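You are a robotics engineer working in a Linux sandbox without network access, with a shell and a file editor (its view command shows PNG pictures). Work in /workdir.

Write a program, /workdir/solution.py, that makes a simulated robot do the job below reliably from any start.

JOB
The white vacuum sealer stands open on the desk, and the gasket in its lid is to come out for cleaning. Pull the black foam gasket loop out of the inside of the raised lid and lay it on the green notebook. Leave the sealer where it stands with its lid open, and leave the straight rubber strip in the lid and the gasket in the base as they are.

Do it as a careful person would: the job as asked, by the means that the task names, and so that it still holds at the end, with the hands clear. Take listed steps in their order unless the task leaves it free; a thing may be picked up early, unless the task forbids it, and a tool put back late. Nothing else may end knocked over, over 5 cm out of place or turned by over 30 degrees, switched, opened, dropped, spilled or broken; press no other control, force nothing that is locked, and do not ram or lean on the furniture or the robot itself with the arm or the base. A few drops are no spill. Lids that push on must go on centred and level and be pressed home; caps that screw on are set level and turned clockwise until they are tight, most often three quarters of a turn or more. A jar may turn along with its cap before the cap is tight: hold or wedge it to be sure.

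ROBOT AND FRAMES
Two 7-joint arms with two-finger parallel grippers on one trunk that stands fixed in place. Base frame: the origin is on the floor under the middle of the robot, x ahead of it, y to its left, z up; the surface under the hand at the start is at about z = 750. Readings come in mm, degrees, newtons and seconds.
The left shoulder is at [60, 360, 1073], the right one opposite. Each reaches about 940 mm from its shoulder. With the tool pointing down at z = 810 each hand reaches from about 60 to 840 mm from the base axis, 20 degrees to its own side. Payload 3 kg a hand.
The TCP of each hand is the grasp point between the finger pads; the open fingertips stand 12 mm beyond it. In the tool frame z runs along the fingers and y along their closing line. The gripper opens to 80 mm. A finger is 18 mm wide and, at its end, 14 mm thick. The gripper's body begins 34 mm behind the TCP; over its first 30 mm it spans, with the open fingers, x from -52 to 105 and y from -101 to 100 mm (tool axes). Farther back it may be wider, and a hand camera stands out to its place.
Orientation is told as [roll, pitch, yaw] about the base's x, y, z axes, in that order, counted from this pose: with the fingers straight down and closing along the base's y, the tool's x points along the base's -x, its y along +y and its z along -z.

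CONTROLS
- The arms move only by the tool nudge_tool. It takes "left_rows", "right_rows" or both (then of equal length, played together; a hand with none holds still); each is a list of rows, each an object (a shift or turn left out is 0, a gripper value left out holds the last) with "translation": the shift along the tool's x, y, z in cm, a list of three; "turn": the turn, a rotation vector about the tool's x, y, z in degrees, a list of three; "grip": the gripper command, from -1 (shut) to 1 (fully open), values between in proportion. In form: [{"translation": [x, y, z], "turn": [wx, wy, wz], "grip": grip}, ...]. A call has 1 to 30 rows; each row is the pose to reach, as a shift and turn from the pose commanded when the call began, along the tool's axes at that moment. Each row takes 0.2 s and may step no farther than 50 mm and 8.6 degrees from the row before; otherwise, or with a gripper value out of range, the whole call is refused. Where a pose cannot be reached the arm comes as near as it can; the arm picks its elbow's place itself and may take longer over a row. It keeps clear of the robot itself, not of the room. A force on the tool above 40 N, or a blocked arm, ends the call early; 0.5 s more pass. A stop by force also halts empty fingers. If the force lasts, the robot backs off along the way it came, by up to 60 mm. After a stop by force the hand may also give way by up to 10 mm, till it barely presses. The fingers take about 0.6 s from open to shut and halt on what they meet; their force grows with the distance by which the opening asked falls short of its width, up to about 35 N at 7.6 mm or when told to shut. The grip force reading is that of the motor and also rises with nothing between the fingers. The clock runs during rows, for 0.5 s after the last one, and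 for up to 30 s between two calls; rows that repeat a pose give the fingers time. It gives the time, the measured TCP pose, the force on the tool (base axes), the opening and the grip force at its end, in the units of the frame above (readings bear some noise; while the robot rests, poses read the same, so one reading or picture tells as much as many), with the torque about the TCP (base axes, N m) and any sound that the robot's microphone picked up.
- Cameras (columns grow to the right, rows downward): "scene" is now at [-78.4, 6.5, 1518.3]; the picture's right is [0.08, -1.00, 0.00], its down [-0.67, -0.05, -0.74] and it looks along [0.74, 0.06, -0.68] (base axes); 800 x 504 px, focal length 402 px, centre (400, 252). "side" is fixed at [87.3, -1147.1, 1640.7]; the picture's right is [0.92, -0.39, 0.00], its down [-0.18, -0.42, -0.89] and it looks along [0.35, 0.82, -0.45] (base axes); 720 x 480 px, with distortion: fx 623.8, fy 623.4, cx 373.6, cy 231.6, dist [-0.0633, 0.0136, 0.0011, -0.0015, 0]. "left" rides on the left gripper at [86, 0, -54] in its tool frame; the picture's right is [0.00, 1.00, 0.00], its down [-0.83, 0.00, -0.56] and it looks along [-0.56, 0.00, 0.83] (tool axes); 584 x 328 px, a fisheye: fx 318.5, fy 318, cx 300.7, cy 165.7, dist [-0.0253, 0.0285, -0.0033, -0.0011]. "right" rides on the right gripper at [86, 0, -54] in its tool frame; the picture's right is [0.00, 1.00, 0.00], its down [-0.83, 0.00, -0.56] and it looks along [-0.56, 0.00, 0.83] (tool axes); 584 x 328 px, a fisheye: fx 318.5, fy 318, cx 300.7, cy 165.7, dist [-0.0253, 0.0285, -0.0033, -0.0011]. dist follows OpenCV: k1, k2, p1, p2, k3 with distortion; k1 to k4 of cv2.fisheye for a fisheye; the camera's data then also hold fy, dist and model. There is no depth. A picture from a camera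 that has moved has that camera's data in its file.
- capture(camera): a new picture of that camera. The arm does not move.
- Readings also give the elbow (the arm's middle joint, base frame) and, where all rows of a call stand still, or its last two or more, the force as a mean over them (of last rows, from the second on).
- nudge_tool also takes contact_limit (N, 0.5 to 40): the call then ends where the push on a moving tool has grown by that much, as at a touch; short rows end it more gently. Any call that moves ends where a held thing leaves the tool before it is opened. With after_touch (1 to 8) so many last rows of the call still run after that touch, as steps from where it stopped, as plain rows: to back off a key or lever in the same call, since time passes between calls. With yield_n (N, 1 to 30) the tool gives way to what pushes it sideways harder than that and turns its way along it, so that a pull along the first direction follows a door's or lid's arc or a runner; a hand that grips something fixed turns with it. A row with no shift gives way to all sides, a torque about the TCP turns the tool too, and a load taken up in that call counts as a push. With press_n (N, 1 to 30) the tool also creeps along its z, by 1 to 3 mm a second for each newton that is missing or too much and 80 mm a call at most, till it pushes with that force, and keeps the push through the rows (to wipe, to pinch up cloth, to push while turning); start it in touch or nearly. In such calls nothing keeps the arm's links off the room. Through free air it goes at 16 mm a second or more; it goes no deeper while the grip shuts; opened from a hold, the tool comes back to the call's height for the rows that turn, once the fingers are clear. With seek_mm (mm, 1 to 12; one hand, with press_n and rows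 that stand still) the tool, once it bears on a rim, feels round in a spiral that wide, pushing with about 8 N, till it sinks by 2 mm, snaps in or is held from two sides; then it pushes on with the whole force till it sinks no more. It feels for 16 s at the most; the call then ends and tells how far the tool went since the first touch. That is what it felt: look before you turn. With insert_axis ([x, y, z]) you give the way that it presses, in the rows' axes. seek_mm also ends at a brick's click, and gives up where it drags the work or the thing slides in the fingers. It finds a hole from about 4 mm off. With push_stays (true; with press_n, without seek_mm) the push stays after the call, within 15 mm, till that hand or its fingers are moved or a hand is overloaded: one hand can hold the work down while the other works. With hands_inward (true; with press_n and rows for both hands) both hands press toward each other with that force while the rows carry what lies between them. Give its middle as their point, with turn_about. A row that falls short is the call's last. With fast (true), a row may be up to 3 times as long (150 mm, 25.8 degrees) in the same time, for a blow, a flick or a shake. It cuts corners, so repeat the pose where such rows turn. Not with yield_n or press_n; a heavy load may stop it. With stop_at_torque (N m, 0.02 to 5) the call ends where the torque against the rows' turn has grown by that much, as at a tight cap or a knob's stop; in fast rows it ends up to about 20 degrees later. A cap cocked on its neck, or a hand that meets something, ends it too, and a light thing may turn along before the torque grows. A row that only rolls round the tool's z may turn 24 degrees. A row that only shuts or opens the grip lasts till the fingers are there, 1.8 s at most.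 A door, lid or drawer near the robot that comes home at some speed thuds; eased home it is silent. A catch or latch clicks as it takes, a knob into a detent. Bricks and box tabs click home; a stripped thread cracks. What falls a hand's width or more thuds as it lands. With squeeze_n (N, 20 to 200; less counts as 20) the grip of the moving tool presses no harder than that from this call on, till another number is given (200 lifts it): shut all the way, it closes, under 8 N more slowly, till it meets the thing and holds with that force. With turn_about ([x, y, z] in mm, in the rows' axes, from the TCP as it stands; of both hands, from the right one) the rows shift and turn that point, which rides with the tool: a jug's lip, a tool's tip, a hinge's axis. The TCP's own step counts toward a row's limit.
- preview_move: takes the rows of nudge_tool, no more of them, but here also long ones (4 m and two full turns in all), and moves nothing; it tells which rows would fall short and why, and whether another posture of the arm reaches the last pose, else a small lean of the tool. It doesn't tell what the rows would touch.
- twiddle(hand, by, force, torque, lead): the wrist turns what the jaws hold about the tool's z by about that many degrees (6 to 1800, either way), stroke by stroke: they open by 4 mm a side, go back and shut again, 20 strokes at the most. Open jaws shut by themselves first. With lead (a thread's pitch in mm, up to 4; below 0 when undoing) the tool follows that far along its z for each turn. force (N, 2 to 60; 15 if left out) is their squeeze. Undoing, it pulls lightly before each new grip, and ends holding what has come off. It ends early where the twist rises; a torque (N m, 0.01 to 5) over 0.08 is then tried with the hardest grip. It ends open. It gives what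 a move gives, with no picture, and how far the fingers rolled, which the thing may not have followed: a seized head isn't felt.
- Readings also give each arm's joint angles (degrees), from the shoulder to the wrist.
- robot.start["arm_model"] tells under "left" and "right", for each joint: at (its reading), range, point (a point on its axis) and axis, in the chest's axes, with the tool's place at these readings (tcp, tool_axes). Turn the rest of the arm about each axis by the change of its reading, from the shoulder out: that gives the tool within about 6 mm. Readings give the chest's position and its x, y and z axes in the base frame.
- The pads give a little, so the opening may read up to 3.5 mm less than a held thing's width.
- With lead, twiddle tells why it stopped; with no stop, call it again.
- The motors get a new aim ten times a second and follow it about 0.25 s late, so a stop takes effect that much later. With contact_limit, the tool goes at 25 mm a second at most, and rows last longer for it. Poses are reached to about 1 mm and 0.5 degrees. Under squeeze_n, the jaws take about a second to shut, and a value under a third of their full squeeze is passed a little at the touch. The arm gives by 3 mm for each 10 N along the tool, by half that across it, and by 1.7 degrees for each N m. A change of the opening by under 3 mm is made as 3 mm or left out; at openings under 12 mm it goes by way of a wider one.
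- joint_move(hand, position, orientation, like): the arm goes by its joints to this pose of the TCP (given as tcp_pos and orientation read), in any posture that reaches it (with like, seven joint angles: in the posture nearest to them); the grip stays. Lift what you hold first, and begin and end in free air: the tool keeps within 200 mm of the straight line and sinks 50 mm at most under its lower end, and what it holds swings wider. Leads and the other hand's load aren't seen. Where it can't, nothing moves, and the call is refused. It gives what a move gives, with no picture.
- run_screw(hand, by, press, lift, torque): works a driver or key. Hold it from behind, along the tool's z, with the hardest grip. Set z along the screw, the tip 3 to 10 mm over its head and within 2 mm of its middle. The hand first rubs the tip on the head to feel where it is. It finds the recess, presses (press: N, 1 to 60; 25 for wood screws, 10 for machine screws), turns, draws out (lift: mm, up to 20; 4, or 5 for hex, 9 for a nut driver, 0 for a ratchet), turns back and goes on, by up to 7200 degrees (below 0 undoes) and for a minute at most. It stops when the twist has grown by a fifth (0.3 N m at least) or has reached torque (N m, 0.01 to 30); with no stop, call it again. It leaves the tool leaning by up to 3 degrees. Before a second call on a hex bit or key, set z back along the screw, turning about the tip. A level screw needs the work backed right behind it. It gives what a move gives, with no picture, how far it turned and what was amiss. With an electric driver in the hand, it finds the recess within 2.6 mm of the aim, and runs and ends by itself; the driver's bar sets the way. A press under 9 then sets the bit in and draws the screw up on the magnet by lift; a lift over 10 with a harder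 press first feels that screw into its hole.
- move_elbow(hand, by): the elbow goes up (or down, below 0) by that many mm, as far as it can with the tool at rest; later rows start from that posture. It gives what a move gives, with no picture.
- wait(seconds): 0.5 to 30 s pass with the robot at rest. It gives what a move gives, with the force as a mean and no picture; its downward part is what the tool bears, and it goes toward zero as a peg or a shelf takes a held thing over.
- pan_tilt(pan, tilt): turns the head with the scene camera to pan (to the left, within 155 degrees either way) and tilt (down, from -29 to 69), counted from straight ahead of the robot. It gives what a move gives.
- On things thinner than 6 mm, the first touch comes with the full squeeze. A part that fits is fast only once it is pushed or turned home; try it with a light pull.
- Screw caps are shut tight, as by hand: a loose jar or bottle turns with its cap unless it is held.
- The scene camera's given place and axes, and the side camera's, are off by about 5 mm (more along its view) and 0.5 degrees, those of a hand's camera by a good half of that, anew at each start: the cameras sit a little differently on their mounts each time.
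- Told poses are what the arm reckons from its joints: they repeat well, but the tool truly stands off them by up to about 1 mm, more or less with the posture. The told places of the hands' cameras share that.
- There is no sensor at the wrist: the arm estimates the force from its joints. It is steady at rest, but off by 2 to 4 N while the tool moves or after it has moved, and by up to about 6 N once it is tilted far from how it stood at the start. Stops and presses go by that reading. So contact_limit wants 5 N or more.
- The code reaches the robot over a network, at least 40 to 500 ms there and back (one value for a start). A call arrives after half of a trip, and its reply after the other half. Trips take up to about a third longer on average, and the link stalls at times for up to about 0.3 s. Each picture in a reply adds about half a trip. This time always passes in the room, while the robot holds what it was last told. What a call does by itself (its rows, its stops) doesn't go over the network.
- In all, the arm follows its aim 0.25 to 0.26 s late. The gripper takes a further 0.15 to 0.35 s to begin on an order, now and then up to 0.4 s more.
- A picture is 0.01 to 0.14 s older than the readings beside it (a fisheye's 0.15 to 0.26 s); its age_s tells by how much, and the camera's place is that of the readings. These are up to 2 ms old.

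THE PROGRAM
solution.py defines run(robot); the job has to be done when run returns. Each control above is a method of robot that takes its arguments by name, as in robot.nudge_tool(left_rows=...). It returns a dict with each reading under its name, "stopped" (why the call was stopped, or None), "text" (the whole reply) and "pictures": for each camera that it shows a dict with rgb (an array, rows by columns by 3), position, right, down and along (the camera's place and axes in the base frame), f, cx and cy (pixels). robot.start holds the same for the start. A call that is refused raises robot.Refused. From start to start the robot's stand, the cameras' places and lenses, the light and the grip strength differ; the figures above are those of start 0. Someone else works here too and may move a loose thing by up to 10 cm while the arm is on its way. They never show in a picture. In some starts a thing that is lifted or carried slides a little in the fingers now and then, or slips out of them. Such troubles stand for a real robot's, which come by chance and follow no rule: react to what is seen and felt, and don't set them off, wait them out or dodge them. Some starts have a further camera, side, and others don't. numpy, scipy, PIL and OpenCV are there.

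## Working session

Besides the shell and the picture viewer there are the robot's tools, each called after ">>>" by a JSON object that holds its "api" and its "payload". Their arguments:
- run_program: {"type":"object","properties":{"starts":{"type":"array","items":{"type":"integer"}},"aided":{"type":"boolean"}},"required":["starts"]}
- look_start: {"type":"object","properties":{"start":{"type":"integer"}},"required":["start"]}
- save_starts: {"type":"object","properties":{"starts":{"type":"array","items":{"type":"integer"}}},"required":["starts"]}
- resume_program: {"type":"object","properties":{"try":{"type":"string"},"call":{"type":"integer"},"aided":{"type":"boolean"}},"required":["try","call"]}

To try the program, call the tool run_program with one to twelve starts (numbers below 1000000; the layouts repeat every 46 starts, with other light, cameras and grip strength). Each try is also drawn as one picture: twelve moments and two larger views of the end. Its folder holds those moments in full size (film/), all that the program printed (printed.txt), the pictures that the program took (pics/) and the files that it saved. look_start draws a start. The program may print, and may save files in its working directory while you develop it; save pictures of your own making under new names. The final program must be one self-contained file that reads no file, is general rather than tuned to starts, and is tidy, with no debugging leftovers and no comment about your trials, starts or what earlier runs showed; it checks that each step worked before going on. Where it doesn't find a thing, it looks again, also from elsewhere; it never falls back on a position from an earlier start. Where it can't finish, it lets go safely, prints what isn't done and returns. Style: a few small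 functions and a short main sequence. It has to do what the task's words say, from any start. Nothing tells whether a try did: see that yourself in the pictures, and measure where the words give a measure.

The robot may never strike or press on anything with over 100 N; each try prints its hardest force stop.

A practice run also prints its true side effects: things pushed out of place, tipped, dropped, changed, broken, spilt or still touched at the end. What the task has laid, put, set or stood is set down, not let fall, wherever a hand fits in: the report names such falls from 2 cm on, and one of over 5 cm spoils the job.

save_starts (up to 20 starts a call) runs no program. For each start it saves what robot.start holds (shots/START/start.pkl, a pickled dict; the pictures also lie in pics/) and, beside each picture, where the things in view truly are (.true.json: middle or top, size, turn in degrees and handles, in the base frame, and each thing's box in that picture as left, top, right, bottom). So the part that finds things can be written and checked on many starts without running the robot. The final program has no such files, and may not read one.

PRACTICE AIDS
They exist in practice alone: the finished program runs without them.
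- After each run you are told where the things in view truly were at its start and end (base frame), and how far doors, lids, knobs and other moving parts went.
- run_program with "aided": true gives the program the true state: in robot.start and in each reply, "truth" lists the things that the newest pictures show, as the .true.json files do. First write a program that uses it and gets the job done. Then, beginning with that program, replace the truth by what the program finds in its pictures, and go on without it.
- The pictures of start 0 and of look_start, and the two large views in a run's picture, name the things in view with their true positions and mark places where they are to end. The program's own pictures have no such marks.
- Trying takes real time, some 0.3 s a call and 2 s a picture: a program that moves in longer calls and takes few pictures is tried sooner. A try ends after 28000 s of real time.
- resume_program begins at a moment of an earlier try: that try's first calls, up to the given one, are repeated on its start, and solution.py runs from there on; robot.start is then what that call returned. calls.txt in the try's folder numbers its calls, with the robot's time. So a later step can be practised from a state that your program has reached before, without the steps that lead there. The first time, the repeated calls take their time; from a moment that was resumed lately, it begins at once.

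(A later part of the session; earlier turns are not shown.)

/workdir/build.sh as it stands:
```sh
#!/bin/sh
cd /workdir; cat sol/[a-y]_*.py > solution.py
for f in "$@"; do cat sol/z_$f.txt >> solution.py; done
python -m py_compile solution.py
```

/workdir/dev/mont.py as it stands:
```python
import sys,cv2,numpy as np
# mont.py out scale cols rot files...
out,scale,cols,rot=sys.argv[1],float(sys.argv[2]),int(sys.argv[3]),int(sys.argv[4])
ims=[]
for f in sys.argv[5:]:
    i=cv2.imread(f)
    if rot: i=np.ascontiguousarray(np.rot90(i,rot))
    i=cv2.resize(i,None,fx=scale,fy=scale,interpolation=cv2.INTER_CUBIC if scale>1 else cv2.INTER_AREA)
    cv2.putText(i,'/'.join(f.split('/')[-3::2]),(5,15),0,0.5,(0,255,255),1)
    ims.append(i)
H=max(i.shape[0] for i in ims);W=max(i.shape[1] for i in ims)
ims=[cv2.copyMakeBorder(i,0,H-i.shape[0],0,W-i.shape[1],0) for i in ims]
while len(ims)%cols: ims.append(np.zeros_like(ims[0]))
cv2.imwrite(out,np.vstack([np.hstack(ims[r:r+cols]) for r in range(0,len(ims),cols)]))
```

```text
truly, at the start (base frame, mm): sealer lid middle [813.0, 68.0, 815.0], turned to 93.0 degrees (shut 0.0, open 93.0); notebook middle [540.0, -70.0, 756.0], turned -90.0 degrees; scrap of tape middle [637.0, 118.0, 751.0], turned -70.0 degrees; function three key middle [753.0, 373.0, 861.0], slid to -0.0 (shut 0.0, open 3.0); function four key middle [763.0, 357.0, 861.0], slid to -0.0 (shut 0.0, open 3.0); function two key middle [743.0, 389.0, 861.0], slid to -0.0 (shut 0.0, open 3.0); new sealing strip length middle [550.0, -424.0, 753.0], turned to -0.0 degrees (shut 0.0, open 50.0); function five key middle [778.0, 333.0, 861.0], slid to -0.0 (shut 0.0, open 3.0); function one key middle [733.0, 405.0, 861.0], slid to -0.0 (shut 0.0, open 3.0); function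 six key middle [788.0, 317.0, 861.0], slid to -0.0 (shut 0.0, open 3.0); rubber sealing strip length middle [821.0, -58.0, 829.0], turned to -0.0 degrees (shut 0.0, open 50.0); pink mouse rear side button middle [599.0, 404.0, 772.0], slid to -0.0 (shut 0.0, open 1.0); function seven key middle [799.0, 300.0, 861.0], slid to -0.0 (shut 0.0, open 3.0); rubber sealing strip length middle [787.0, 191.0, 829.0], turned to -0.0 degrees (shut 0.0, open 50.0); four key middle [749.0, 370.0, 840.0], slid to -0.0 (shut 0.0, open 3.0); five key middle [759.0, 354.0, 840.0], slid to -0.0 (shut 0.0, open 3.0)
truly, at the end (base frame, mm): sealer lid middle [817.0, 68.0, 813.0], turned to 100.0 degrees (shut 0.0, open 93.0); new sealing strip length middle [550.0, -424.0, 753.0], turned to -0.0 degrees (shut 0.0, open 50.0); pink mouse rear side button middle [599.0, 404.0, 772.0], slid to -0.0 (shut 0.0, open 1.0); new sealing strip length middle [550.0, -466.0, 753.0], turned to -0.0 degrees (shut 0.0, open 50.0); pink mouse top button middle [631.0, 417.0, 783.0], slid to -0.0 (shut 0.0, open 1.0); escape key middle [712.0, 437.0, 861.0], slid to -0.0 (shut 0.0, open 3.0); pink mouse left button middle [620.0, 439.0, 774.0], slid to -0.0 (shut 0.0, open 1.0); new sealing strip length middle [550.0, -508.0, 753.0], turned to 0.0 degrees (shut 0.0, open 50.0); grave key middle [708.0, 434.0, 840.0], slid to -0.0 (shut 0.0, open 3.0); pink mouse wheel middle [634.0, 441.0, 772.0], turned to 0.0 degrees (shut 0.0, open 360.0); pink mouse middle [629.0, 405.0, 769.0], turned -8.0 degrees; function one key middle [733.0, 405.0, 861.0], slid to -0.0 (shut 0.0, open 3.0); steel screw dish middle [612.0, -465.0, 760.0], turned -90.0 degrees; one key middle [718.0, 418.0, 840.0], slid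 to -0.0 (shut 0.0, open 3.0); pink mouse right button middle [648.0, 435.0, 774.0], slid to -0.0 (shut 0.0, open 1.0); round mouse mat middle [618.0, 367.0, 751.0], turned -90.0 degrees
truly, parts that move: sealer lid turns from 0 (shut) to 93 (open) degrees: 93 at the start, 93 to 100 on the way, 100 at the end; function three key slides from 0 (shut) to 3 (open) mm: -0 at the start, -0 to -0 on the way, -0 at the end; function four key slides from 0 (shut) to 3 (open) mm: -0 at the start, -0 to -0 on the way, -0 at the end; function two key slides from 0 (shut) to 3 (open) mm: -0 at the start, -0 to -0 on the way, -0 at the end; new sealing strip length turns from 0 (shut) to 50 (open) degrees: -0 at the start, -0 to -0 on the way, -0 at the end; function five key slides from 0 (shut) to 3 (open) mm: -0 at the start, -0 to -0 on the way, -0 at the end; function one key slides from 0 (shut) to 3 (open) mm: -0 at the start, -0 to -0 on the way, -0 at the end; function six key slides from 0 (shut) to 3 (open) mm: -0 at the start, -0 to -0 on the way, -0 at the end
Done: the gasket lies on the notebook and the sealer stands open.

start 9316: the program ran to its end; ended at 368 s after 202 calls; force stops 0; side effects: none; picture: runs/031_start9316/film.png
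truly, at the start (base frame, mm): sealer lid middle [813.0, 18.0, 815.0], turned to 93.0 degrees (shut 0.0, open 93.0); function two key middle [743.0, 339.0, 861.0], slid to -0.0 (shut 0.0, open 3.0); function one key middle [733.0, 355.0, 861.0], slid to -0.0 (shut 0.0, open 3.0); function three key middle [753.0, 323.0, 861.0], slid to -0.0 (shut 0.0, open 3.0); function four key middle [763.0, 307.0, 861.0], slid to -0.0 (shut 0.0, open 3.0); escape key middle [712.0, 387.0, 861.0], slid to -0.0 (shut 0.0, open 3.0); three key middle [738.0, 336.0, 840.0], slid to -0.0 (shut 0.0, open 3.0); two key middle [728.0, 352.0, 840.0], slid to -0.0 (shut 0.0, open 3.0); four key middle [749.0, 320.0, 840.0], slid to -0.0 (shut 0.0, open 3.0); one key middle [718.0, 368.0, 840.0], slid to -0.0 (shut 0.0, open 3.0); function five key middle [778.0, 283.0, 861.0], slid to -0.0 (shut 0.0, open 3.0); five key middle [759.0, 304.0, 840.0], slid to -0.0 (shut 0.0, open 3.0); grave key middle [708.0, 384.0, 840.0], slid to -0.0 (shut 0.0, open 3.0); six key middle [769.0, 288.0, 840.0], slid to -0.0 (shut 0.0, open 3.0); pink mouse top button middle [631.0, 367.0, 783.0], slid to -0.0 (shut 0.0, open 1.0); w key middle [730.0, 342.0, 822.0], slid to -0.0 (shut 0.0, open 3.0)
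truly, at the end (base frame, mm): sealer lid middle [817.0, 18.0, 813.0], turned to 100.0 degrees (shut 0.0, open 93.0); new sealing strip length middle [550.0, -474.0, 753.0], turned to -0.0 degrees (shut 0.0, open 50.0); escape key middle [712.0, 387.0, 861.0], slid to -0.0 (shut 0.0, open 3.0); pink mouse left button middle [620.0, 389.0, 774.0], slid to -0.0 (shut 0.0, open 1.0); new sealing strip length middle [550.0, -516.0, 753.0], turned to -0.0 degrees (shut 0.0, open 50.0); grave key middle [708.0, 384.0, 840.0], slid to -0.0 (shut 0.0, open 3.0); pink mouse middle [629.0, 355.0, 769.0], turned -8.0 degrees; pink mouse right button middle [648.0, 385.0, 774.0], slid to -0.0 (shut 0.0, open 1.0); one key middle [718.0, 368.0, 840.0], slid to -0.0 (shut 0.0, open 3.0); function one key middle [733.0, 355.0, 861.0], slid to -0.0 (shut 0.0, open 3.0); tab key middle [707.0, 378.0, 822.0], slid to -0.0 (shut 0.0, open 3.0); new sealing strip length middle [550.0, -558.0, 753.0], turned to 0.0 degrees (shut 0.0, open 50.0); two key middle [728.0, 352.0, 840.0], slid to -0.0 (shut 0.0, open 3.0); round mouse mat middle [618.0, 317.0, 751.0], turned -90.0 degrees; steel screw dish middle [612.0, -515.0, 760.0], turned -90.0 degrees; function two key middle [743.0, 339.0, 861.0], slid to -0.0 (shut 0.0, open 3.0)
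truly, parts that move: sealer lid turns from 0 (shut) to 93 (open) degrees: 93 at the start, 93 to 100 on the way, 100 at the end; function two key slides from 0 (shut) to 3 (open) mm: -0 at the start, -0 to -0 on the way, -0 at the end; function one key slides from 0 (shut) to 3 (open) mm: -0 at the start, -0 to -0 on the way, -0 at the end; function three key slides from 0 (shut) to 3 (open) mm: -0 at the start, -0 to -0 on the way, -0 at the end; function four key slides from 0 (shut) to 3 (open) mm: -0 at the start, -0 to -0 on the way, -0 at the end; escape key slides from 0 (shut) to 3 (open) mm: -0 at the start, -0 to -0 on the way, -0 at the end; three key slides from 0 (shut) to 3 (open) mm: -0 at the start, -0 to -0 on the way, -0 at the end; two key slides from 0 (shut) to 3 (open) mm: -0 at the start, -0 to -0 on the way, -0 at the end
Trouble: the fingers did not get the gasket out of the lid
Trouble: the fingers did not get the gasket out of the lid
Trouble: the fingers did not get the gasket out of the lid
Trouble: the fingers did not get the gasket out of the lid
Trouble: the fingers did not get the gasket out of the lid
Trouble: the fingers did not get the gasket out of the lid
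Not done: the gasket has not been laid on the notebook.

start 10444: the program ran to its end; ended at 89 s after 46 calls; force stops 0; side effects: none; picture: runs/031_start10444/film.png
truly, at the start (base frame, mm): sealer lid middle [813.0, 68.0, 815.0], turned to 93.0 degrees (shut 0.0, open 93.0); notebook middle [540.0, -70.0, 756.0], turned -90.0 degrees; new sealing strip length middle [550.0, -424.0, 753.0], turned to -0.0 degrees (shut 0.0, open 50.0); right release button middle [793.0, -116.0, 768.0], slid to -0.0 (shut 0.0, open 3.0); rubber sealing strip length middle [821.0, -58.0, 829.0], turned to -0.0 degrees (shut 0.0, open 50.0); function one key middle [733.0, 405.0, 861.0], slid to -0.0 (shut 0.0, open 3.0); function two key middle [743.0, 389.0, 861.0], slid to -0.0 (shut 0.0, open 3.0); escape key middle [712.0, 437.0, 861.0], slid to -0.0 (shut 0.0, open 3.0); function three key middle [753.0, 373.0, 861.0], slid to -0.0 (shut 0.0, open 3.0); function four key middle [763.0, 357.0, 861.0], slid to -0.0 (shut 0.0, open 3.0); steel screw dish middle [612.0, -465.0, 760.0], turned -90.0 degrees; crumpled tissue middle [897.0, -255.0, 821.0]; steel pry tool middle [839.0, -222.0, 751.0], turned -104.0 degrees; two key middle [728.0, 402.0, 840.0], slid to -0.0 (shut 0.0, open 3.0); one key middle [718.0, 418.0, 840.0], slid to -0.0 (shut 0.0, open 3.0); three key middle [738.0, 386.0, 840.0], slid to -0.0 (shut 0.0, open 3.0)
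truly, at the end (base frame, mm): sealer lid middle [817.0, 68.0, 813.0], turned to 100.0 degrees (shut 0.0, open 93.0); new sealing strip length middle [550.0, -424.0, 753.0], turned to -0.0 degrees (shut 0.0, open 50.0); new sealing strip length middle [550.0, -466.0, 753.0], turned to -0.0 degrees (shut 0.0, open 50.0); escape key middle [712.0, 437.0, 861.0], slid to -0.0 (shut 0.0, open 3.0); pink mouse left button middle [620.0, 439.0, 774.0], slid to -0.0 (shut 0.0, open 1.0); new sealing strip length middle [550.0, -508.0, 753.0], turned to 0.0 degrees (shut 0.0, open 50.0); grave key middle [708.0, 434.0, 840.0], slid to -0.0 (shut 0.0, open 3.0); pink mouse middle [629.0, 405.0, 769.0], turned -8.0 degrees; function one key middle [733.0, 405.0, 861.0], slid to -0.0 (shut 0.0, open 3.0); steel screw dish middle [612.0, -465.0, 760.0], turned -90.0 degrees; one key middle [718.0, 418.0, 840.0], slid to -0.0 (shut 0.0, open 3.0); pink mouse right button middle [648.0, 435.0, 774.0], slid to -0.0 (shut 0.0, open 1.0); round mouse mat middle [618.0, 367.0, 751.0], turned -90.0 degrees; tab key middle [707.0, 428.0, 822.0], slid to -0.0 (shut 0.0, open 3.0); new sealing strip middle [550.0, -550.0, 754.0], turned -90.0 degrees; two key middle [728.0, 402.0, 840.0], slid to -0.0 (shut 0.0, open 3.0)
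truly, parts that move: sealer lid turns from 0 (shut) to 93 (open) degrees: 93 at the start, 93 to 100 on the way, 100 at the end; new sealing strip length turns from 0 (shut) to 50 (open) degrees: -0 at the start, -0 to -0 on the way, -0 at the end; right release button slides from 0 (shut) to 3 (open) mm: -0 at the start, -0 to -0 on the way, -0 at the end; rubber sealing strip length turns from 0 (shut) to 50 (open) degrees: -0 at the start, -0 to -0 on the way, -0 at the end; function one key slides from 0 (shut) to 3 (open) mm: -0 at the start, -0 to -0 on the way, -0 at the end; function two key slides from 0 (shut) to 3 (open) mm: -0 at the start, -0 to -0 on the way, -0 at the end; escape key slides from 0 (shut) to 3 (open) mm: -0 at the start, -0 to -0 on the way, -0 at the end; function three key slides from 0 (shut) to 3 (open) mm: -0 at the start, -0 to -0 on the way, -0 at the end
Done: the gasket lies on the notebook and the sealer stands open.

start 23057: the program ran to its end; ended at 79 s after 46 calls; force stops 0; side effects: none; picture: runs/031_start23057/film.png
truly, at the start (base frame, mm): sealer lid middle [813.0, -32.0, 815.0], turned to 93.0 degrees (shut 0.0, open 93.0); escape key middle [712.0, 337.0, 861.0], slid to -0.0 (shut 0.0, open 3.0); function one key middle [732.0, 305.0, 861.0], slid to -0.0 (shut 0.0, open 3.0); function two key middle [743.0, 289.0, 861.0], slid to -0.0 (shut 0.0, open 3.0); grave key middle [708.0, 334.0, 840.0], slid to -0.0 (shut 0.0, open 3.0); function three key middle [753.0, 273.0, 861.0], slid to -0.0 (shut 0.0, open 3.0); one key middle [718.0, 318.0, 840.0], slid to -0.0 (shut 0.0, open 3.0); two key middle [728.0, 302.0, 840.0], slid to -0.0 (shut 0.0, open 3.0); function four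 key middle [763.0, 257.0, 861.0], slid to -0.0 (shut 0.0, open 3.0); three key middle [738.0, 286.0, 840.0], slid to -0.0 (shut 0.0, open 3.0); tab key middle [707.0, 328.0, 822.0], slid to -0.0 (shut 0.0, open 3.0); four key middle [749.0, 270.0, 840.0], slid to -0.0 (shut 0.0, open 3.0); q key middle [719.0, 308.0, 822.0], slid to -0.0 (shut 0.0, open 3.0); function five key middle [778.0, 233.0, 861.0], slid to -0.0 (shut 0.0, open 3.0); w key middle [730.0, 292.0, 822.0], slid to -0.0 (shut 0.0, open 3.0); five key middle [759.0, 254.0, 840.0], slid to -0.0 (shut 0.0, open 3.0)
truly, at the end (base frame, mm): sealer lid middle [817.0, -32.0, 813.0], turned to 100.0 degrees (shut 0.0, open 93.0); escape key middle [712.0, 337.0, 861.0], slid to -0.0 (shut 0.0, open 3.0); pink mouse left button middle [620.0, 339.0, 774.0], slid to -0.0 (shut 0.0, open 1.0); new sealing strip length middle [550.0, -524.0, 753.0], turned to -0.0 degrees (shut 0.0, open 50.0); grave key middle [708.0, 334.0, 840.0], slid to -0.0 (shut 0.0, open 3.0); pink mouse right button middle [648.0, 335.0, 774.0], slid to -0.0 (shut 0.0, open 1.0); one key middle [718.0, 318.0, 840.0], slid to -0.0 (shut 0.0, open 3.0); pink mouse middle [629.0, 305.0, 769.0], turned -8.0 degrees; tab key middle [707.0, 328.0, 822.0], slid to -0.0 (shut 0.0, open 3.0); function one key middle [732.0, 305.0, 861.0], slid to -0.0 (shut 0.0, open 3.0); new sealing strip length middle [550.0, -566.0, 753.0], turned to -0.0 degrees (shut 0.0, open 50.0); two key middle [728.0, 302.0, 840.0], slid to -0.0 (shut 0.0, open 3.0); caps lock key middle [704.0, 324.0, 803.0], slid to -0.0 (shut 0.0, open 3.0); q key middle [719.0, 308.0, 822.0], slid to -0.0 (shut 0.0, open 3.0); function two key middle [743.0, 289.0, 861.0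], slid to -0.0 (shut 0.0, open 3.0); round mouse mat middle [618.0, 267.0, 751.0], turned -90.0 degrees
truly, parts that move: sealer lid turns from 0 (shut) to 93 (open) degrees: 93 at the start, 93 to 100 on the way, 100 at the end; escape key slides from 0 (shut) to 3 (open) mm: -0 at the start, -0 to -0 on the way, -0 at the end; function one key slides from 0 (shut) to 3 (open) mm: -0 at the start, -0 to -0 on the way, -0 at the end; function two key slides from 0 (shut) to 3 (open) mm: -0 at the start, -0 to -0 on the way, -0 at the end; grave key slides from 0 (shut) to 3 (open) mm: -0 at the start, -0 to -0 on the way, -0 at the end; function three key slides from 0 (shut) to 3 (open) mm: -0 at the start, -0 to -0 on the way, -0 at the end; one key slides from 0 (shut) to 3 (open) mm: -0 at the start, -0 to -0 on the way, -0 at the end; two key slides from 0 (shut) to 3 (open) mm: -0 at the start, -0 to -0 on the way, -0 at the end
Done: the gasket lies on the notebook and the sealer stands open.

start 45683: the program ran to its end; ended at 81 s after 46 calls; force stops 0; side effects: none; picture: runs/031_start45683/film.png
truly, at the start (base frame, mm): sealer lid middle [763.0, 18.0, 815.0], turned to 93.0 degrees (shut 0.0, open 93.0); rubber sealing strip length middle [771.0, -108.0, 829.0], turned to -0.0 degrees (shut 0.0, open 50.0); rubber sealing strip length middle [765.0, -67.0, 829.0], turned to 0.0 degrees (shut 0.0, open 50.0); function two key middle [693.0, 339.0, 861.0], slid to -0.0 (shut 0.0, open 3.0); function one key middle [683.0, 355.0, 861.0], slid to -0.0 (shut 0.0, open 3.0); function three key middle [703.0, 323.0, 861.0], slid to -0.0 (shut 0.0, open 3.0); function four key middle [713.0, 307.0, 861.0], slid to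 -0.0 (shut 0.0, open 3.0); escape key middle [662.0, 387.0, 861.0], slid to -0.0 (shut 0.0, open 3.0); stained hand towel middle [820.0, 247.0, 1013.0], its own corners [[699.0, 387.0, 898.0], [892.0, 80.0, 894.0], [923.0, 100.0, 846.0], [736.0, 404.0, 842.0]], 10% lying open; function five key middle [728.0, 283.0, 861.0], slid to -0.0 (shut 0.0, open 3.0); notebook middle [490.0, -120.0, 756.0], turned -90.0 degrees; three key middle [688.0, 336.0, 840.0], slid to -0.0 (shut 0.0, open 3.0); two key middle [678.0, 352.0, 840.0], slid to -0.0 (shut 0.0, open 3.0); function six key middle [738.0, 267.0, 861.0], slid to -0.0 (shut 0.0, open 3.0); four key middle [699.0, 320.0, 840.0], slid to -0.0 (shut 0.0, open 3.0); one key middle [668.0, 368.0, 840.0], slid to -0.0 (shut 0.0, open 3.0)
truly, at the end (base frame, mm): sealer lid middle [767.0, 18.0, 813.0], turned to 100.0 degrees (shut 0.0, open 93.0); escape key middle [662.0, 387.0, 861.0], slid to -0.0 (shut 0.0, open 3.0); grave key middle [658.0, 384.0, 840.0], slid to -0.0 (shut 0.0, open 3.0); pink mouse left button middle [570.0, 389.0, 774.0], slid to -0.0 (shut 0.0, open 1.0); function one key middle [683.0, 355.0, 861.0], slid to -0.0 (shut 0.0, open 3.0); one key middle [668.0, 368.0, 840.0], slid to -0.0 (shut 0.0, open 3.0); tab key middle [657.0, 378.0, 822.0], slid to -0.0 (shut 0.0, open 3.0); new sealing strip length middle [500.0, -474.0, 753.0], turned to -0.0 degrees (shut 0.0, open 50.0); pink mouse right button middle [598.0, 385.0, 774.0], slid to -0.0 (shut 0.0, open 1.0); function two key middle [693.0, 339.0, 861.0], slid to -0.0 (shut 0.0, open 3.0); two key middle [678.0, 352.0, 840.0], slid to -0.0 (shut 0.0, open 3.0); pink mouse middle [579.0, 355.0, 769.0], turned -8.0 degrees; q key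 middle [669.0, 358.0, 822.0], slid to -0.0 (shut 0.0, open 3.0); caps lock key middle [654.0, 374.0, 803.0], slid to -0.0 (shut 0.0, open 3.0); new sealing strip length middle [500.0, -516.0, 753.0], turned to -0.0 degrees (shut 0.0, open 50.0); three key middle [688.0, 336.0, 840.0], slid to -0.0 (shut 0.0, open 3.0)
truly, parts that move: sealer lid turns from 0 (shut) to 93 (open) degrees: 93 at the start, 93 to 100 on the way, 100 at the end; rubber sealing strip length turns from 0 (shut) to 50 (open) degrees: -0 at the start, -0 to -0 on the way, -0 at the end; rubber sealing strip length turns from 0 (shut) to 50 (open) degrees: 0 at the start, 0 to 0 on the way, 0 at the end; function two key slides from 0 (shut) to 3 (open) mm: -0 at the start, -0 to -0 on the way, -0 at the end; function one key slides from 0 (shut) to 3 (open) mm: -0 at the start, -0 to -0 on the way, -0 at the end; function three key slides from 0 (shut) to 3 (open) mm: -0 at the start, -0 to -0 on the way, -0 at the end; function four key slides from 0 (shut) to 3 (open) mm: -0 at the start, -0 to -0 on the way, -0 at the end; escape key slides from 0 (shut) to 3 (open) mm: -0 at the start, -0 to -0 on the way, -0 at the end
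Done: the gasket lies on the notebook and the sealer stands open.

start 77120: the program ran to its end; ended at 76 s after 46 calls; force stops 0; side effects: none; picture: runs/031_start77120/film.png
truly, at the start (base frame, mm): sealer lid middle [813.0, 18.0, 815.0], turned to 93.0 degrees (shut 0.0, open 93.0); escape key middle [712.0, 387.0, 861.0], slid to -0.0 (shut 0.0, open 3.0); function one key middle [733.0, 355.0, 861.0], slid to -0.0 (shut 0.0, open 3.0); function two key middle [743.0, 339.0, 861.0], slid to -0.0 (shut 0.0, open 3.0); grave key middle [708.0, 384.0, 840.0], slid to -0.0 (shut 0.0, open 3.0); one key middle [718.0, 368.0, 840.0], slid to -0.0 (shut 0.0, open 3.0); function three key middle [753.0, 323.0, 861.0], slid to -0.0 (shut 0.0, open 3.0); two key middle [728.0, 352.0, 840.0], slid to -0.0 (shut 0.0, open 3.0); three key middle [738.0, 336.0, 840.0], slid to -0.0 (shut 0.0, open 3.0); function four key middle [763.0, 307.0, 861.0], slid to -0.0 (shut 0.0, open 3.0); tab key middle [707.0, 378.0, 822.0], slid to -0.0 (shut 0.0, open 3.0); q key middle [719.0, 358.0, 822.0], slid to -0.0 (shut 0.0, open 3.0); four key middle [749.0, 320.0, 840.0], slid to -0.0 (shut 0.0, open 3.0); w key middle [730.0, 342.0, 822.0], slid to -0.0 (shut 0.0, open 3.0); five key middle [759.0, 304.0, 840.0], slid to -0.0 (shut 0.0, open 3.0); e key middle [740.0, 326.0, 822.0], slid to -0.0 (shut 0.0, open 3.0)
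truly, at the end (base frame, mm): sealer lid middle [817.0, 18.0, 813.0], turned to 100.0 degrees (shut 0.0, open 93.0); new sealing strip length middle [550.0, -474.0, 753.0], turned to -0.0 degrees (shut 0.0, open 50.0); escape key middle [712.0, 387.0, 861.0], slid to -0.0 (shut 0.0, open 3.0); pink mouse left button middle [620.0, 389.0, 774.0], slid to -0.0 (shut 0.0, open 1.0); grave key middle [708.0, 384.0, 840.0], slid to -0.0 (shut 0.0, open 3.0); new sealing strip length middle [550.0, -516.0, 753.0], turned to -0.0 degrees (shut 0.0, open 50.0); pink mouse middle [629.0, 355.0, 769.0], turned -8.0 degrees; pink mouse right button middle [648.0, 385.0, 774.0], slid to -0.0 (shut 0.0, open 1.0); one key middle [718.0, 368.0, 840.0], slid to -0.0 (shut 0.0, open 3.0); function one key middle [733.0, 355.0, 861.0], slid to -0.0 (shut 0.0, open 3.0); tab key middle [707.0, 378.0, 822.0], slid to -0.0 (shut 0.0, open 3.0); new sealing strip length middle [550.0, -558.0, 753.0], turned to 0.0 degrees (shut 0.0, open 50.0); two key middle [728.0, 352.0, 840.0], slid to -0.0 (shut 0.0, open 3.0); round mouse mat middle [618.0, 317.0, 751.0], turned -90.0 degrees; function two key middle [743.0, 339.0, 861.0], slid to -0.0 (shut 0.0, open 3.0); steel screw dish middle [612.0, -515.0, 760.0], turned -90.0 degrees
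truly, parts that move: sealer lid turns from 0 (shut) to 93 (open) degrees: 93 at the start, 93 to 100 on the way, 100 at the end; escape key slides from 0 (shut) to 3 (open) mm: -0 at the start, -0 to -0 on the way, -0 at the end; function one key slides from 0 (shut) to 3 (open) mm: -0 at the start, -0 to -0 on the way, -0 at the end; function two key slides from 0 (shut) to 3 (open) mm: -0 at the start, -0 to -0 on the way, -0 at the end; grave key slides from 0 (shut) to 3 (open) mm: -0 at the start, -0 to -0 on the way, -0 at the end; one key slides from 0 (shut) to 3 (open) mm: -0 at the start, -0 to -0 on the way, -0 at the end; function three key slides from 0 (shut) to 3 (open) mm: -0 at the start, -0 to -0 on the way, -0 at the end; two key slides from 0 (shut) to 3 (open) mm: -0 at the start, -0 to -0 on the way, -0 at the end
Done: the gasket lies on the notebook and the sealer stands open.
```

```bash
cd /workdir && cp solution.py dev/final_v1.py && ./build.sh debug && ls runs/031_start9316/pics | head -40
```

```text
000_left.json
000_left.png
000_right.json
000_right.png
000_scene.json
000_scene.png
000_side.json
000_side.png
008_scene.json
008_scene.png
012_left.json
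012_left.png
016_left.json
016_left.png
025_right.json
025_right.png
029_right.json
029_right.png
051_scene.json
051_scene.png
055_left.json
055_left.png
059_left.json
059_left.png
068_right.json
068_right.png
072_right.json
072_right.png
093_scene.json
093_scene.png
097_left.json
097_left.png
100_left.json
100_left.png
109_right.json
109_right.png
112_right.json
112_right.png
132_scene.json
132_scene.png
```

>>> {"api": "run_program", "payload": {"starts": [9316], "aided": true}}

```text
start 9316: the program ran to its end; ended at 365 s after 202 calls; force stops 0; side effects: none; picture: runs/032_start9316/film.png
truly, at the start (base frame, mm): sealer lid middle [813.0, 18.0, 815.0], turned to 93.0 degrees (shut 0.0, open 93.0); function two key middle [743.0, 339.0, 861.0], slid to -0.0 (shut 0.0, open 3.0); function one key middle [733.0, 355.0, 861.0], slid to -0.0 (shut 0.0, open 3.0); function three key middle [753.0, 323.0, 861.0], slid to -0.0 (shut 0.0, open 3.0); function four key middle [763.0, 307.0, 861.0], slid to -0.0 (shut 0.0, open 3.0); escape key middle [712.0, 387.0, 861.0], slid to -0.0 (shut 0.0, open 3.0); three key middle [738.0, 336.0, 840.0], slid to -0.0 (shut 0.0, open 3.0); two key middle [728.0, 352.0, 840.0], slid to -0.0 (shut 0.0, open 3.0); four key middle [749.0, 320.0, 840.0], slid to -0.0 (shut 0.0, open 3.0); one key middle [718.0, 368.0, 840.0], slid to -0.0 (shut 0.0, open 3.0); function five key middle [778.0, 283.0, 861.0], slid to -0.0 (shut 0.0, open 3.0); five key middle [759.0, 304.0, 840.0], slid to -0.0 (shut 0.0, open 3.0); grave key middle [708.0, 384.0, 840.0], slid to -0.0 (shut 0.0, open 3.0); six key middle [769.0, 288.0, 840.0], slid to -0.0 (shut 0.0, open 3.0); pink mouse top button middle [631.0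, 367.0, 783.0], slid to -0.0 (shut 0.0, open 1.0); w key middle [730.0, 342.0, 822.0], slid to -0.0 (shut 0.0, open 3.0)
truly, at the end (base frame, mm): sealer lid middle [817.0, 18.0, 813.0], turned to 100.0 degrees (shut 0.0, open 93.0); new sealing strip length middle [550.0, -474.0, 753.0], turned to -0.0 degrees (shut 0.0, open 50.0); escape key middle [712.0, 387.0, 861.0], slid to -0.0 (shut 0.0, open 3.0); pink mouse left button middle [620.0, 389.0, 774.0], slid to -0.0 (shut 0.0, open 1.0); grave key middle [708.0, 384.0, 840.0], slid to -0.0 (shut 0.0, open 3.0); new sealing strip length middle [550.0, -516.0, 753.0], turned to -0.0 degrees (shut 0.0, open 50.0); pink mouse middle [629.0, 355.0, 769.0], turned -8.0 degrees; pink mouse right button middle [648.0, 385.0, 774.0], slid to -0.0 (shut 0.0, open 1.0); one key middle [718.0, 368.0, 840.0], slid to -0.0 (shut 0.0, open 3.0); function one key middle [733.0, 355.0, 861.0], slid to -0.0 (shut 0.0, open 3.0); tab key middle [707.0, 378.0, 822.0], slid to -0.0 (shut 0.0, open 3.0); new sealing strip length middle [550.0, -558.0, 753.0], turned to 0.0 degrees (shut 0.0, open 50.0); two key middle [728.0, 352.0, 840.0], slid to -0.0 (shut 0.0, open 3.0); round mouse mat middle [618.0, 317.0, 751.0], turned -90.0 degrees; steel screw dish middle [612.0, -515.0, 760.0], turned -90.0 degrees; function two key middle [743.0, 339.0, 861.0], slid to -0.0 (shut 0.0, open 3.0)
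truly, parts that move: sealer lid turns from 0 (shut) to 93 (open) degrees: 93 at the start, 93 to 100 on the way, 100 at the end; function two key slides from 0 (shut) to 3 (open) mm: -0 at the start, -0 to -0 on the way, -0 at the end; function one key slides from 0 (shut) to 3 (open) mm: -0 at the start, -0 to -0 on the way, -0 at the end; function three key slides from 0 (shut) to 3 (open) mm: -0 at the start, -0 to -0 on the way, -0 at the end; function four key slides from 0 (shut) to 3 (open) mm: -0 at the start, -0 to -0 on the way, -0 at the end; escape key slides from 0 (shut) to 3 (open) mm: -0 at the start, -0 to -0 on the way, -0 at the end; three key slides from 0 (shut) to 3 (open) mm: -0 at the start, -0 to -0 on the way, -0 at the end; two key slides from 0 (shut) to 3 (open) mm: -0 at the start, -0 to -0 on the way, -0 at the end
Trouble: the fingers did not get the gasket out of the lid
Trouble: the fingers did not get the gasket out of the lid
Trouble: the fingers did not get the gasket out of the lid
Trouble: the fingers did not get the gasket out of the lid
Trouble: the fingers did not get the gasket out of the lid
Trouble: the fingers did not get the gasket out of the lid
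Not done: the gasket has not been laid on the notebook.
```

```bash
cd /workdir && sed 's/ q \[[^]]*\]//' runs/032_start9316/log.txt | grep -v "^     T" | cut -c1-130 | head -75; echo ======; sed 's/ q \[[^]]*\]//' runs/028_start26/log.txt | grep -v "^     T" | cut -c1-130 | head -38
```

```text
l 0.0 [577.  239.8 984.9] F [0. 0. 0.] gap 80.0  
   fit [ 1.6  0.8 -5.4] rv[0.2 0.  0. ] 0.49
r 0.0 [ 583.  -207.  1046.5] F [0. 0. 0.] gap 80.0  
   fit [-7.4 -5.6  2.5] rv[-0.3  0.2  0.4] 0.43
r 1.2 [ 583.1 -206.9 1046.5] F [ 0.1  0.  -0.1] gap 80.0  
r 2.7 [ 449.3 -400.5 1049.8] F [ 0.8 -2.  -0.1] gap 80.0  
l 3.6 [577.  239.7 984.9] F [ 0.5  0.4 -0.2] gap 80.0  
l 5.3 [ 449.7  400.  1049.9] F [-0.6 -1.4 -0.3] gap 80.0  
   fit_sealer [802.2  20.9 784. ] rv[0.  0.  7.6] lid 3.4 0.41
   match 0.35
   fit [ 537.9 -117.2  762.5] rv[ 0.   0.  -0.4] 0.87
l 14.2 [703.1  17.6 923.7] F [-1.8  2.6  0.4] gap 80.0  
l 15.3 [703.   18.1 924.8] F [-1.3  2.6  0.6] gap 80.0  
   fit_sealer [797.7  20.5 784.2] rv[0.  0.  7.6] lid 2.3 0.36
l 18.4 [743.2  23.6 854.5] F [0.1 2.1 0.7] gap 60.1  
l 19.5 [743.2  23.7 854.9] F [0.  1.7 1. ] gap 60.1  
   fit_sealer [798.2  20.3 783.3] rv[0.1 0.1 7.7] lid 2.8 0.34
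   match 0.39
l 23.7 [765.9  26.1 827.9] F [-0.8  2.8  1.3] gap 60.1  
l 24.9 [766.   26.2 823.2] F [-1.4  1.9  2.1] gap 60.1  
l 27.5 [765.8  26.  821.2] F [-3.5  5.8 19.4] gap 58.6  
r 30.9 [ 716.9 -135.3  908.3] F [ 0.2 -2.3  1. ] gap 80.0  
r 32.6 [ 758.  -150.3  842.5] F [ 0.3 -1.7  0.3] gap 8.1  
r 33.7 [ 757.9 -150.3  842.3] F [ 0.3 -1.6  0.2] gap 8.1  
   fit_sealer [793.2  20.  783.6] rv[-0.3 -2.2  7.4] lid 7.1 0.31
r 36.7 [ 778.  -140.4  829.4] F [-0.3 -1.5  1.9] gap 8.1  
r 37.8 [ 777.9 -140.6  829.1] F [-0.3 -1.4  2. ] gap 8.1  
   fit_sealer [793.4  20.2 783.4] rv[-0.4 -2.3  7.4] lid 7.0 0.28
   match 0.17
r 41.2 [ 789.7 -126.9  810.2] F [-0.2 -0.9  2.4] gap 8.1  
r 42.2 [ 796.  -124.2  806.1] F [-0.7 -1.4  2. ] gap 8.1  
r 43.8 [ 804.3 -123.6  805.9] F [ 0.4 -1.4  3.4] gap 8.1  
r 45.4 [ 804.3 -123.5  805.8] F [ 0.9 -0.8  2.5] gap 0.0  
r 47.0 [ 803.9 -123.4  805.4] F [ 0.6 -1.7  2.4] gap 9.9  
r 49.5 [ 796.2 -123.9  806.6] F [ 1.4 -1.3  1. ] gap 9.9  
r 51.5 [ 784.  -126.1  807.3] F [ 1.6 -1.9  1.9] gap 9.9  
l 53.1 [762.9  25.2 829.5] F [-2.4  0.8 -0.6] gap 60.1  
l 54.7 [689.3  16.1 953.1] F [-1.8  1.7  1.4] gap 60.1  
r 56.3 [ 690.2 -137.9  819.6] F [-0.6 -1.6  1.5] gap 9.9  
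PRINT Trouble: the fingers did not get the gasket out of the lid
r 57.9 [ 690.5 -137.9  949.2] F [ 1.4 -1.9  0.7] gap 80.0  
r 61.4 [ 450.9 -400.2 1050.1] F [ 1.2 -0.9 -1.2] gap 80.0  
l 62.6 [689.   15.5 953.3] F [-1.3  1.3  0.9] gap 80.0  
l 65.3 [ 449.7  400.3 1050.1] F [ 0.7 -0.2 -0.4] gap 80.0  
   fit_sealer [803.2  20.9 784. ] rv[0.  0.  7.5] lid 7.9 0.40
   match 0.33
   fit [ 538.  -117.5  762.5] rv[0.  0.  0.1] 0.87
l 74.0 [704.1  17.6 924.5] F [-1.2  2.8  0.2] gap 80.0  
l 75.2 [704.   17.6 924.6] F [-0.9  2.6  0.4] gap 80.0  
   fit_sealer [797.6  20.4 784.3] rv[0.  0.  7.7] lid 9.1 0.37
l 78.1 [743.1  22.4 854.9] F [-1.2  1.5  1. ] gap 60.1  
l 79.2 [743.   22.9 854.6] F [-1.   1.2  0.2] gap 60.1  
   fit_sealer [798.1  19.8 783.5] rv[0.1 0.1 7.7] lid 9.9 0.35
   match 0.38
l 83.3 [765.7  26.1 828.2] F [-1.   1.2  0.1] gap 60.1  
l 84.6 [765.9  25.6 822.7] F [-0.4  1.1  1.7] gap 59.8  
l 87.2 [765.8  25.2 821.4] F [-6.   4.9 21.5] gap 58.6  
r 90.5 [ 717.5 -135.7  908.2] F [ 1.1 -1.4  2.7] gap 80.0  
r 92.3 [ 758.9 -150.3  842. ] F [-0.2 -3.1 -0.7] gap 8.1  
r 93.5 [ 758.9 -150.3  842.1] F [-0.2 -3.1 -0.8] gap 8.1  
   fit_sealer [792.5  19.9 783.6] rv[-0.5 -1.9  7.4] lid 7.9 0.31
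r 95.6 [ 777.4 -141.2  830.8] F [ 0.6 -2.4  1.1] gap 8.1  
r 96.7 [ 777.1 -141.1  830.5] F [ 0.6 -2.9  1.4] gap 8.1  
   fit_sealer [792.   20.1 783.7] rv[-0.4 -1.7  7.3] lid 7.9 0.29
   match 0.2
r 100.1 [ 788.8 -127.   811.2] F [ 0.2 -0.4  2.9] gap 8.1  
r 101.2 [ 795.2 -124.4  807.2] F [ 1.1 -1.8  1.5] gap 8.1  
r 102.9 [ 803.2 -122.9  806.6] F [ 0.2 -2.5  0. ] gap 8.1  
r 104.3 [ 803.4 -122.9  806.4] F [ 1.1 -2.   0.6] gap 0.0  
r 105.9 [ 803.1 -122.8  806.9] F [ 1.3 -1.6  0.8] gap 9.9  
r 108.3 [ 794.7 -123.6  806.7] F [ 2.3 -0.3  1.7] gap 9.9  
r 110.5 [ 783.2 -126.1  808.5] F [ 1.  -2.5  2.4] gap 9.9  
l 112.1 [762.3  25.7 829.2] F [-1.   1.3  1.5] gap 60.1  
l 113.7 [689.5  14.1 954.9] F [-1.3  1.6 -0.4] gap 60.1  
r 115.3 [ 689.4 -137.5  823.4] F [ 0.  -0.5  1.6] gap 9.9  
======
l 0.0 [ 664.2  210.1 1015.3] F [0. 0. 0.] gap 80.2  
   fit [-4.6 -2.3  1.8] rv[ 0.2 -0.   0.3] 0.56
r 0.0 [ 550.9 -230.2  981.9] F [0. 0. 0.] gap 80.2  
   fit [ 1.4  0.8 -0. ] rv[ 0.4 -0.   0.5] 0.60
r 1.1 [ 550.9 -230.2  981.9] F [0. 0. 0.] gap 80.2  
r 2.7 [ 449.9 -399.8 1050.1] F [ 0.7  1.5 -0.1] gap 80.2  
l 3.5 [ 664.4  210.1 1015.3] F [0.3 0.1 0. ] gap 80.2  
l 5.7 [ 449.8  400.  1050.4] F [ 0.6  0.  -2.3] gap 80.2  
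   fit_sealer [801.8 -32.5 784. ] rv[0.  0.  7.3] lid 4.1 0.51
   match 0.41
   fit [ 541.7 -170.5  762.5] rv[ 0.   0.  -0.1] 0.83
l 14.2 [702.6 -35.5 923.6] F [ 1.7  1.1 -2.6] gap 80.2  
l 15.4 [702.5 -35.3 924.1] F [ 1.9  1.4 -2.5] gap 80.2  
   fit_sealer [800.9 -32.8 782.9] rv[0.  0.  8.1] lid 3.8 0.41
l 18.3 [745.8 -30.6 854.1] F [ 1.   1.2 -0.9] gap 60.0  
l 19.4 [745.7 -31.  853.1] F [ 0.6  1.2 -0.1] gap 60.0  
   fit_sealer [799.9 -31.9 783.5] rv[-0.1 -0.1  8.1] lid 4.0 0.36
   match 0.42
l 23.4 [767.7 -26.9 827.4] F [ 0.8  1.9 -1.2] gap 60.0  
l 24.6 [767.8 -26.1 823.1] F [ 1.2  2.3 -0.6] gap 60.0  
l 27.2 [766.8 -26.3 821.4] F [-4.3  7.4 20.5] gap 57.4  
r 30.6 [ 719.6 -187.5  908.7] F [-0.1 -0.5 -0.1] gap 80.2  
r 32.0 [ 760.4 -202.6  842.6] F [ 0.3 -1.4 -0.3] gap 8.4  
r 33.2 [ 760.3 -202.5  842.7] F [ 0.4 -1.3 -0.2] gap 8.4  
   fit_sealer [800.4 -33.8 783.5] rv[-0.2 -1.8  7.2] lid 9.5 0.34
r 35.6 [ 785.9 -194.   830.5] F [ 0.  -0.4  0.2] gap 8.4  
r 36.7 [ 785.9 -194.   830.5] F [-0.1 -0.4  0.2] gap 8.4  
   fit_sealer [800.4 -33.6 783.5] rv[-0.2 -1.8  7.2] lid 9.0 0.29
   match 0.1
r 40.3 [ 796.7 -180.9  810.4] F [ 0.3 -1.1 -0.8] gap 8.4  
r 42.3 [ 803.8 -177.9  806.5] F [ 0.7 -0.8  0.9] gap 8.4  
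r 43.9 [ 811.7 -177.5  806.1] F [-0.9 -2.   1. ] gap 8.4  
r 45.5 [ 811.8 -177.9  806.3] F [-2.1 -2.4  2.3] gap 2.7  
r 48.0 [ 803.5 -177.7  806.4] F [ 0.  -1.   0.6] gap 2.3  
r 50.0 [ 791.3 -179.4  808.4] F [ 0.6 -1.  -0.3] gap 2.3  
l 51.6 [764.6 -26.6 827.5] F [ 0.2  1.9 -3.1] gap 60.0  
l 53.4 [689.9 -36.6 953.4] F [ 0.5  0.7 -1.6] gap 60.0  
r 55.0 [ 698.1 -190.5  823.6] F [ 0.4  0.6 -0.5] gap 2.3  
```

```bash
cd /workdir && cat dev/h.py; cat runs/032_start9316/pics/000_right.json; ls dev
```

```text
import sys,pickle,time,glob,re,json,numpy as np,cv2
sys.path.insert(0,'/workdir/dev')
from cam import load,project,gam
for f in sorted(glob.glob('/workdir/sol/[a-z]_*.py')): exec(compile(open(f).read(),f,'exec'))
np.set_printoptions(precision=2,suppress=True,linewidth=200)
PIV=[np.array(v,float) for v in ([749,16,784],[799,-34,784],[799,66,784],[849,16,784],[799,16,784])]
def true(s,lid=3,tilt=0):
    b=shift(*PIV[s%5])@turn('z',7.6)@turn('y',tilt); return b,b@turn('y',lid)
def delta(p,t):
    d=inv(t)@p; return np.r_[place(d),rotation(d).as_rotvec(degrees=True)]
def old():
    D=pickle.load(open('/tmp/v/views.pkl','rb')); out={}
    for s in D:
        out[s]={}
        for k,v in D[s].items():
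            out[s][k]=w=View(v.lens,pose_of(v.origin,v.axes))
            if hasattr(v,'tcp'): w.tool=pose_of(v.tcp,v.R); w.mount=pose_of(*v.mount[:2])
    return out
def draw(v,parts,k=2,**how):
    im=cv2.resize(gam(v.lens['rgb'],.7),None,fx=k,fy=k,interpolation=cv2.INTER_CUBIC)
    c=dict(v.lens,position=place(v.pose),right=v.pose[:3,0],down=v.pose[:3,1],along=v.pose[:3,2])
    for sh,p in parts:
        for q,cc in zip(project(c,(sh[0]@p.T)[:,:3]),v.contrast(sh,p,**how)[0]):
            if abs(q).max()<2000: cv2.circle(im,tuple(int(t) for t in (q+.5)*k),1,(0,255,0) if cc>0 else (255,0,0),-1)
    return im[:,:,::-1].copy()
{"position": [496.9, -207.4, 1101.5], "right": [0.0014, 1.0, 0.0004], "down": [0.827, -0.0013, 0.5621], "along": [0.5621, -0.0004, -0.827], "f": 318.5, "cx": 300.7, "cy": 165.7, "fy": 318.0, "dist": [-0.0253, 0.0285, -0.0033, -0.0011], "model": "fisheye", "age_s": 0.219}brief.py
cache.py
cam.py
data.py
e1.py
e10.py
e2.py
e3.py
e4.py
e5.py
e6.py
e7.py
e8.py
e9.py
ends.py
final_v1.py
fing.py
fing2.py
fit.py
g1.py
g2.py
g3.py
h.py
kin.py
lib.py
model.py
mont.py
s1.py
t1.py
t2.py
t3.py
t4.py
t5.py
tail.py
vis.py
y1.py
y2.py
y3.py
y4.py
```

```bash
cd /workdir && python dev/mont.py /tmp/v/a.png 1.3 2 0 runs/031_start9316/pics/000_right.png runs/031_start9316/pics/029_right.png runs/031_start7405/pics/000_right.png runs/031_start7405/pics/029_right.png
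```

```text
(no output)
```

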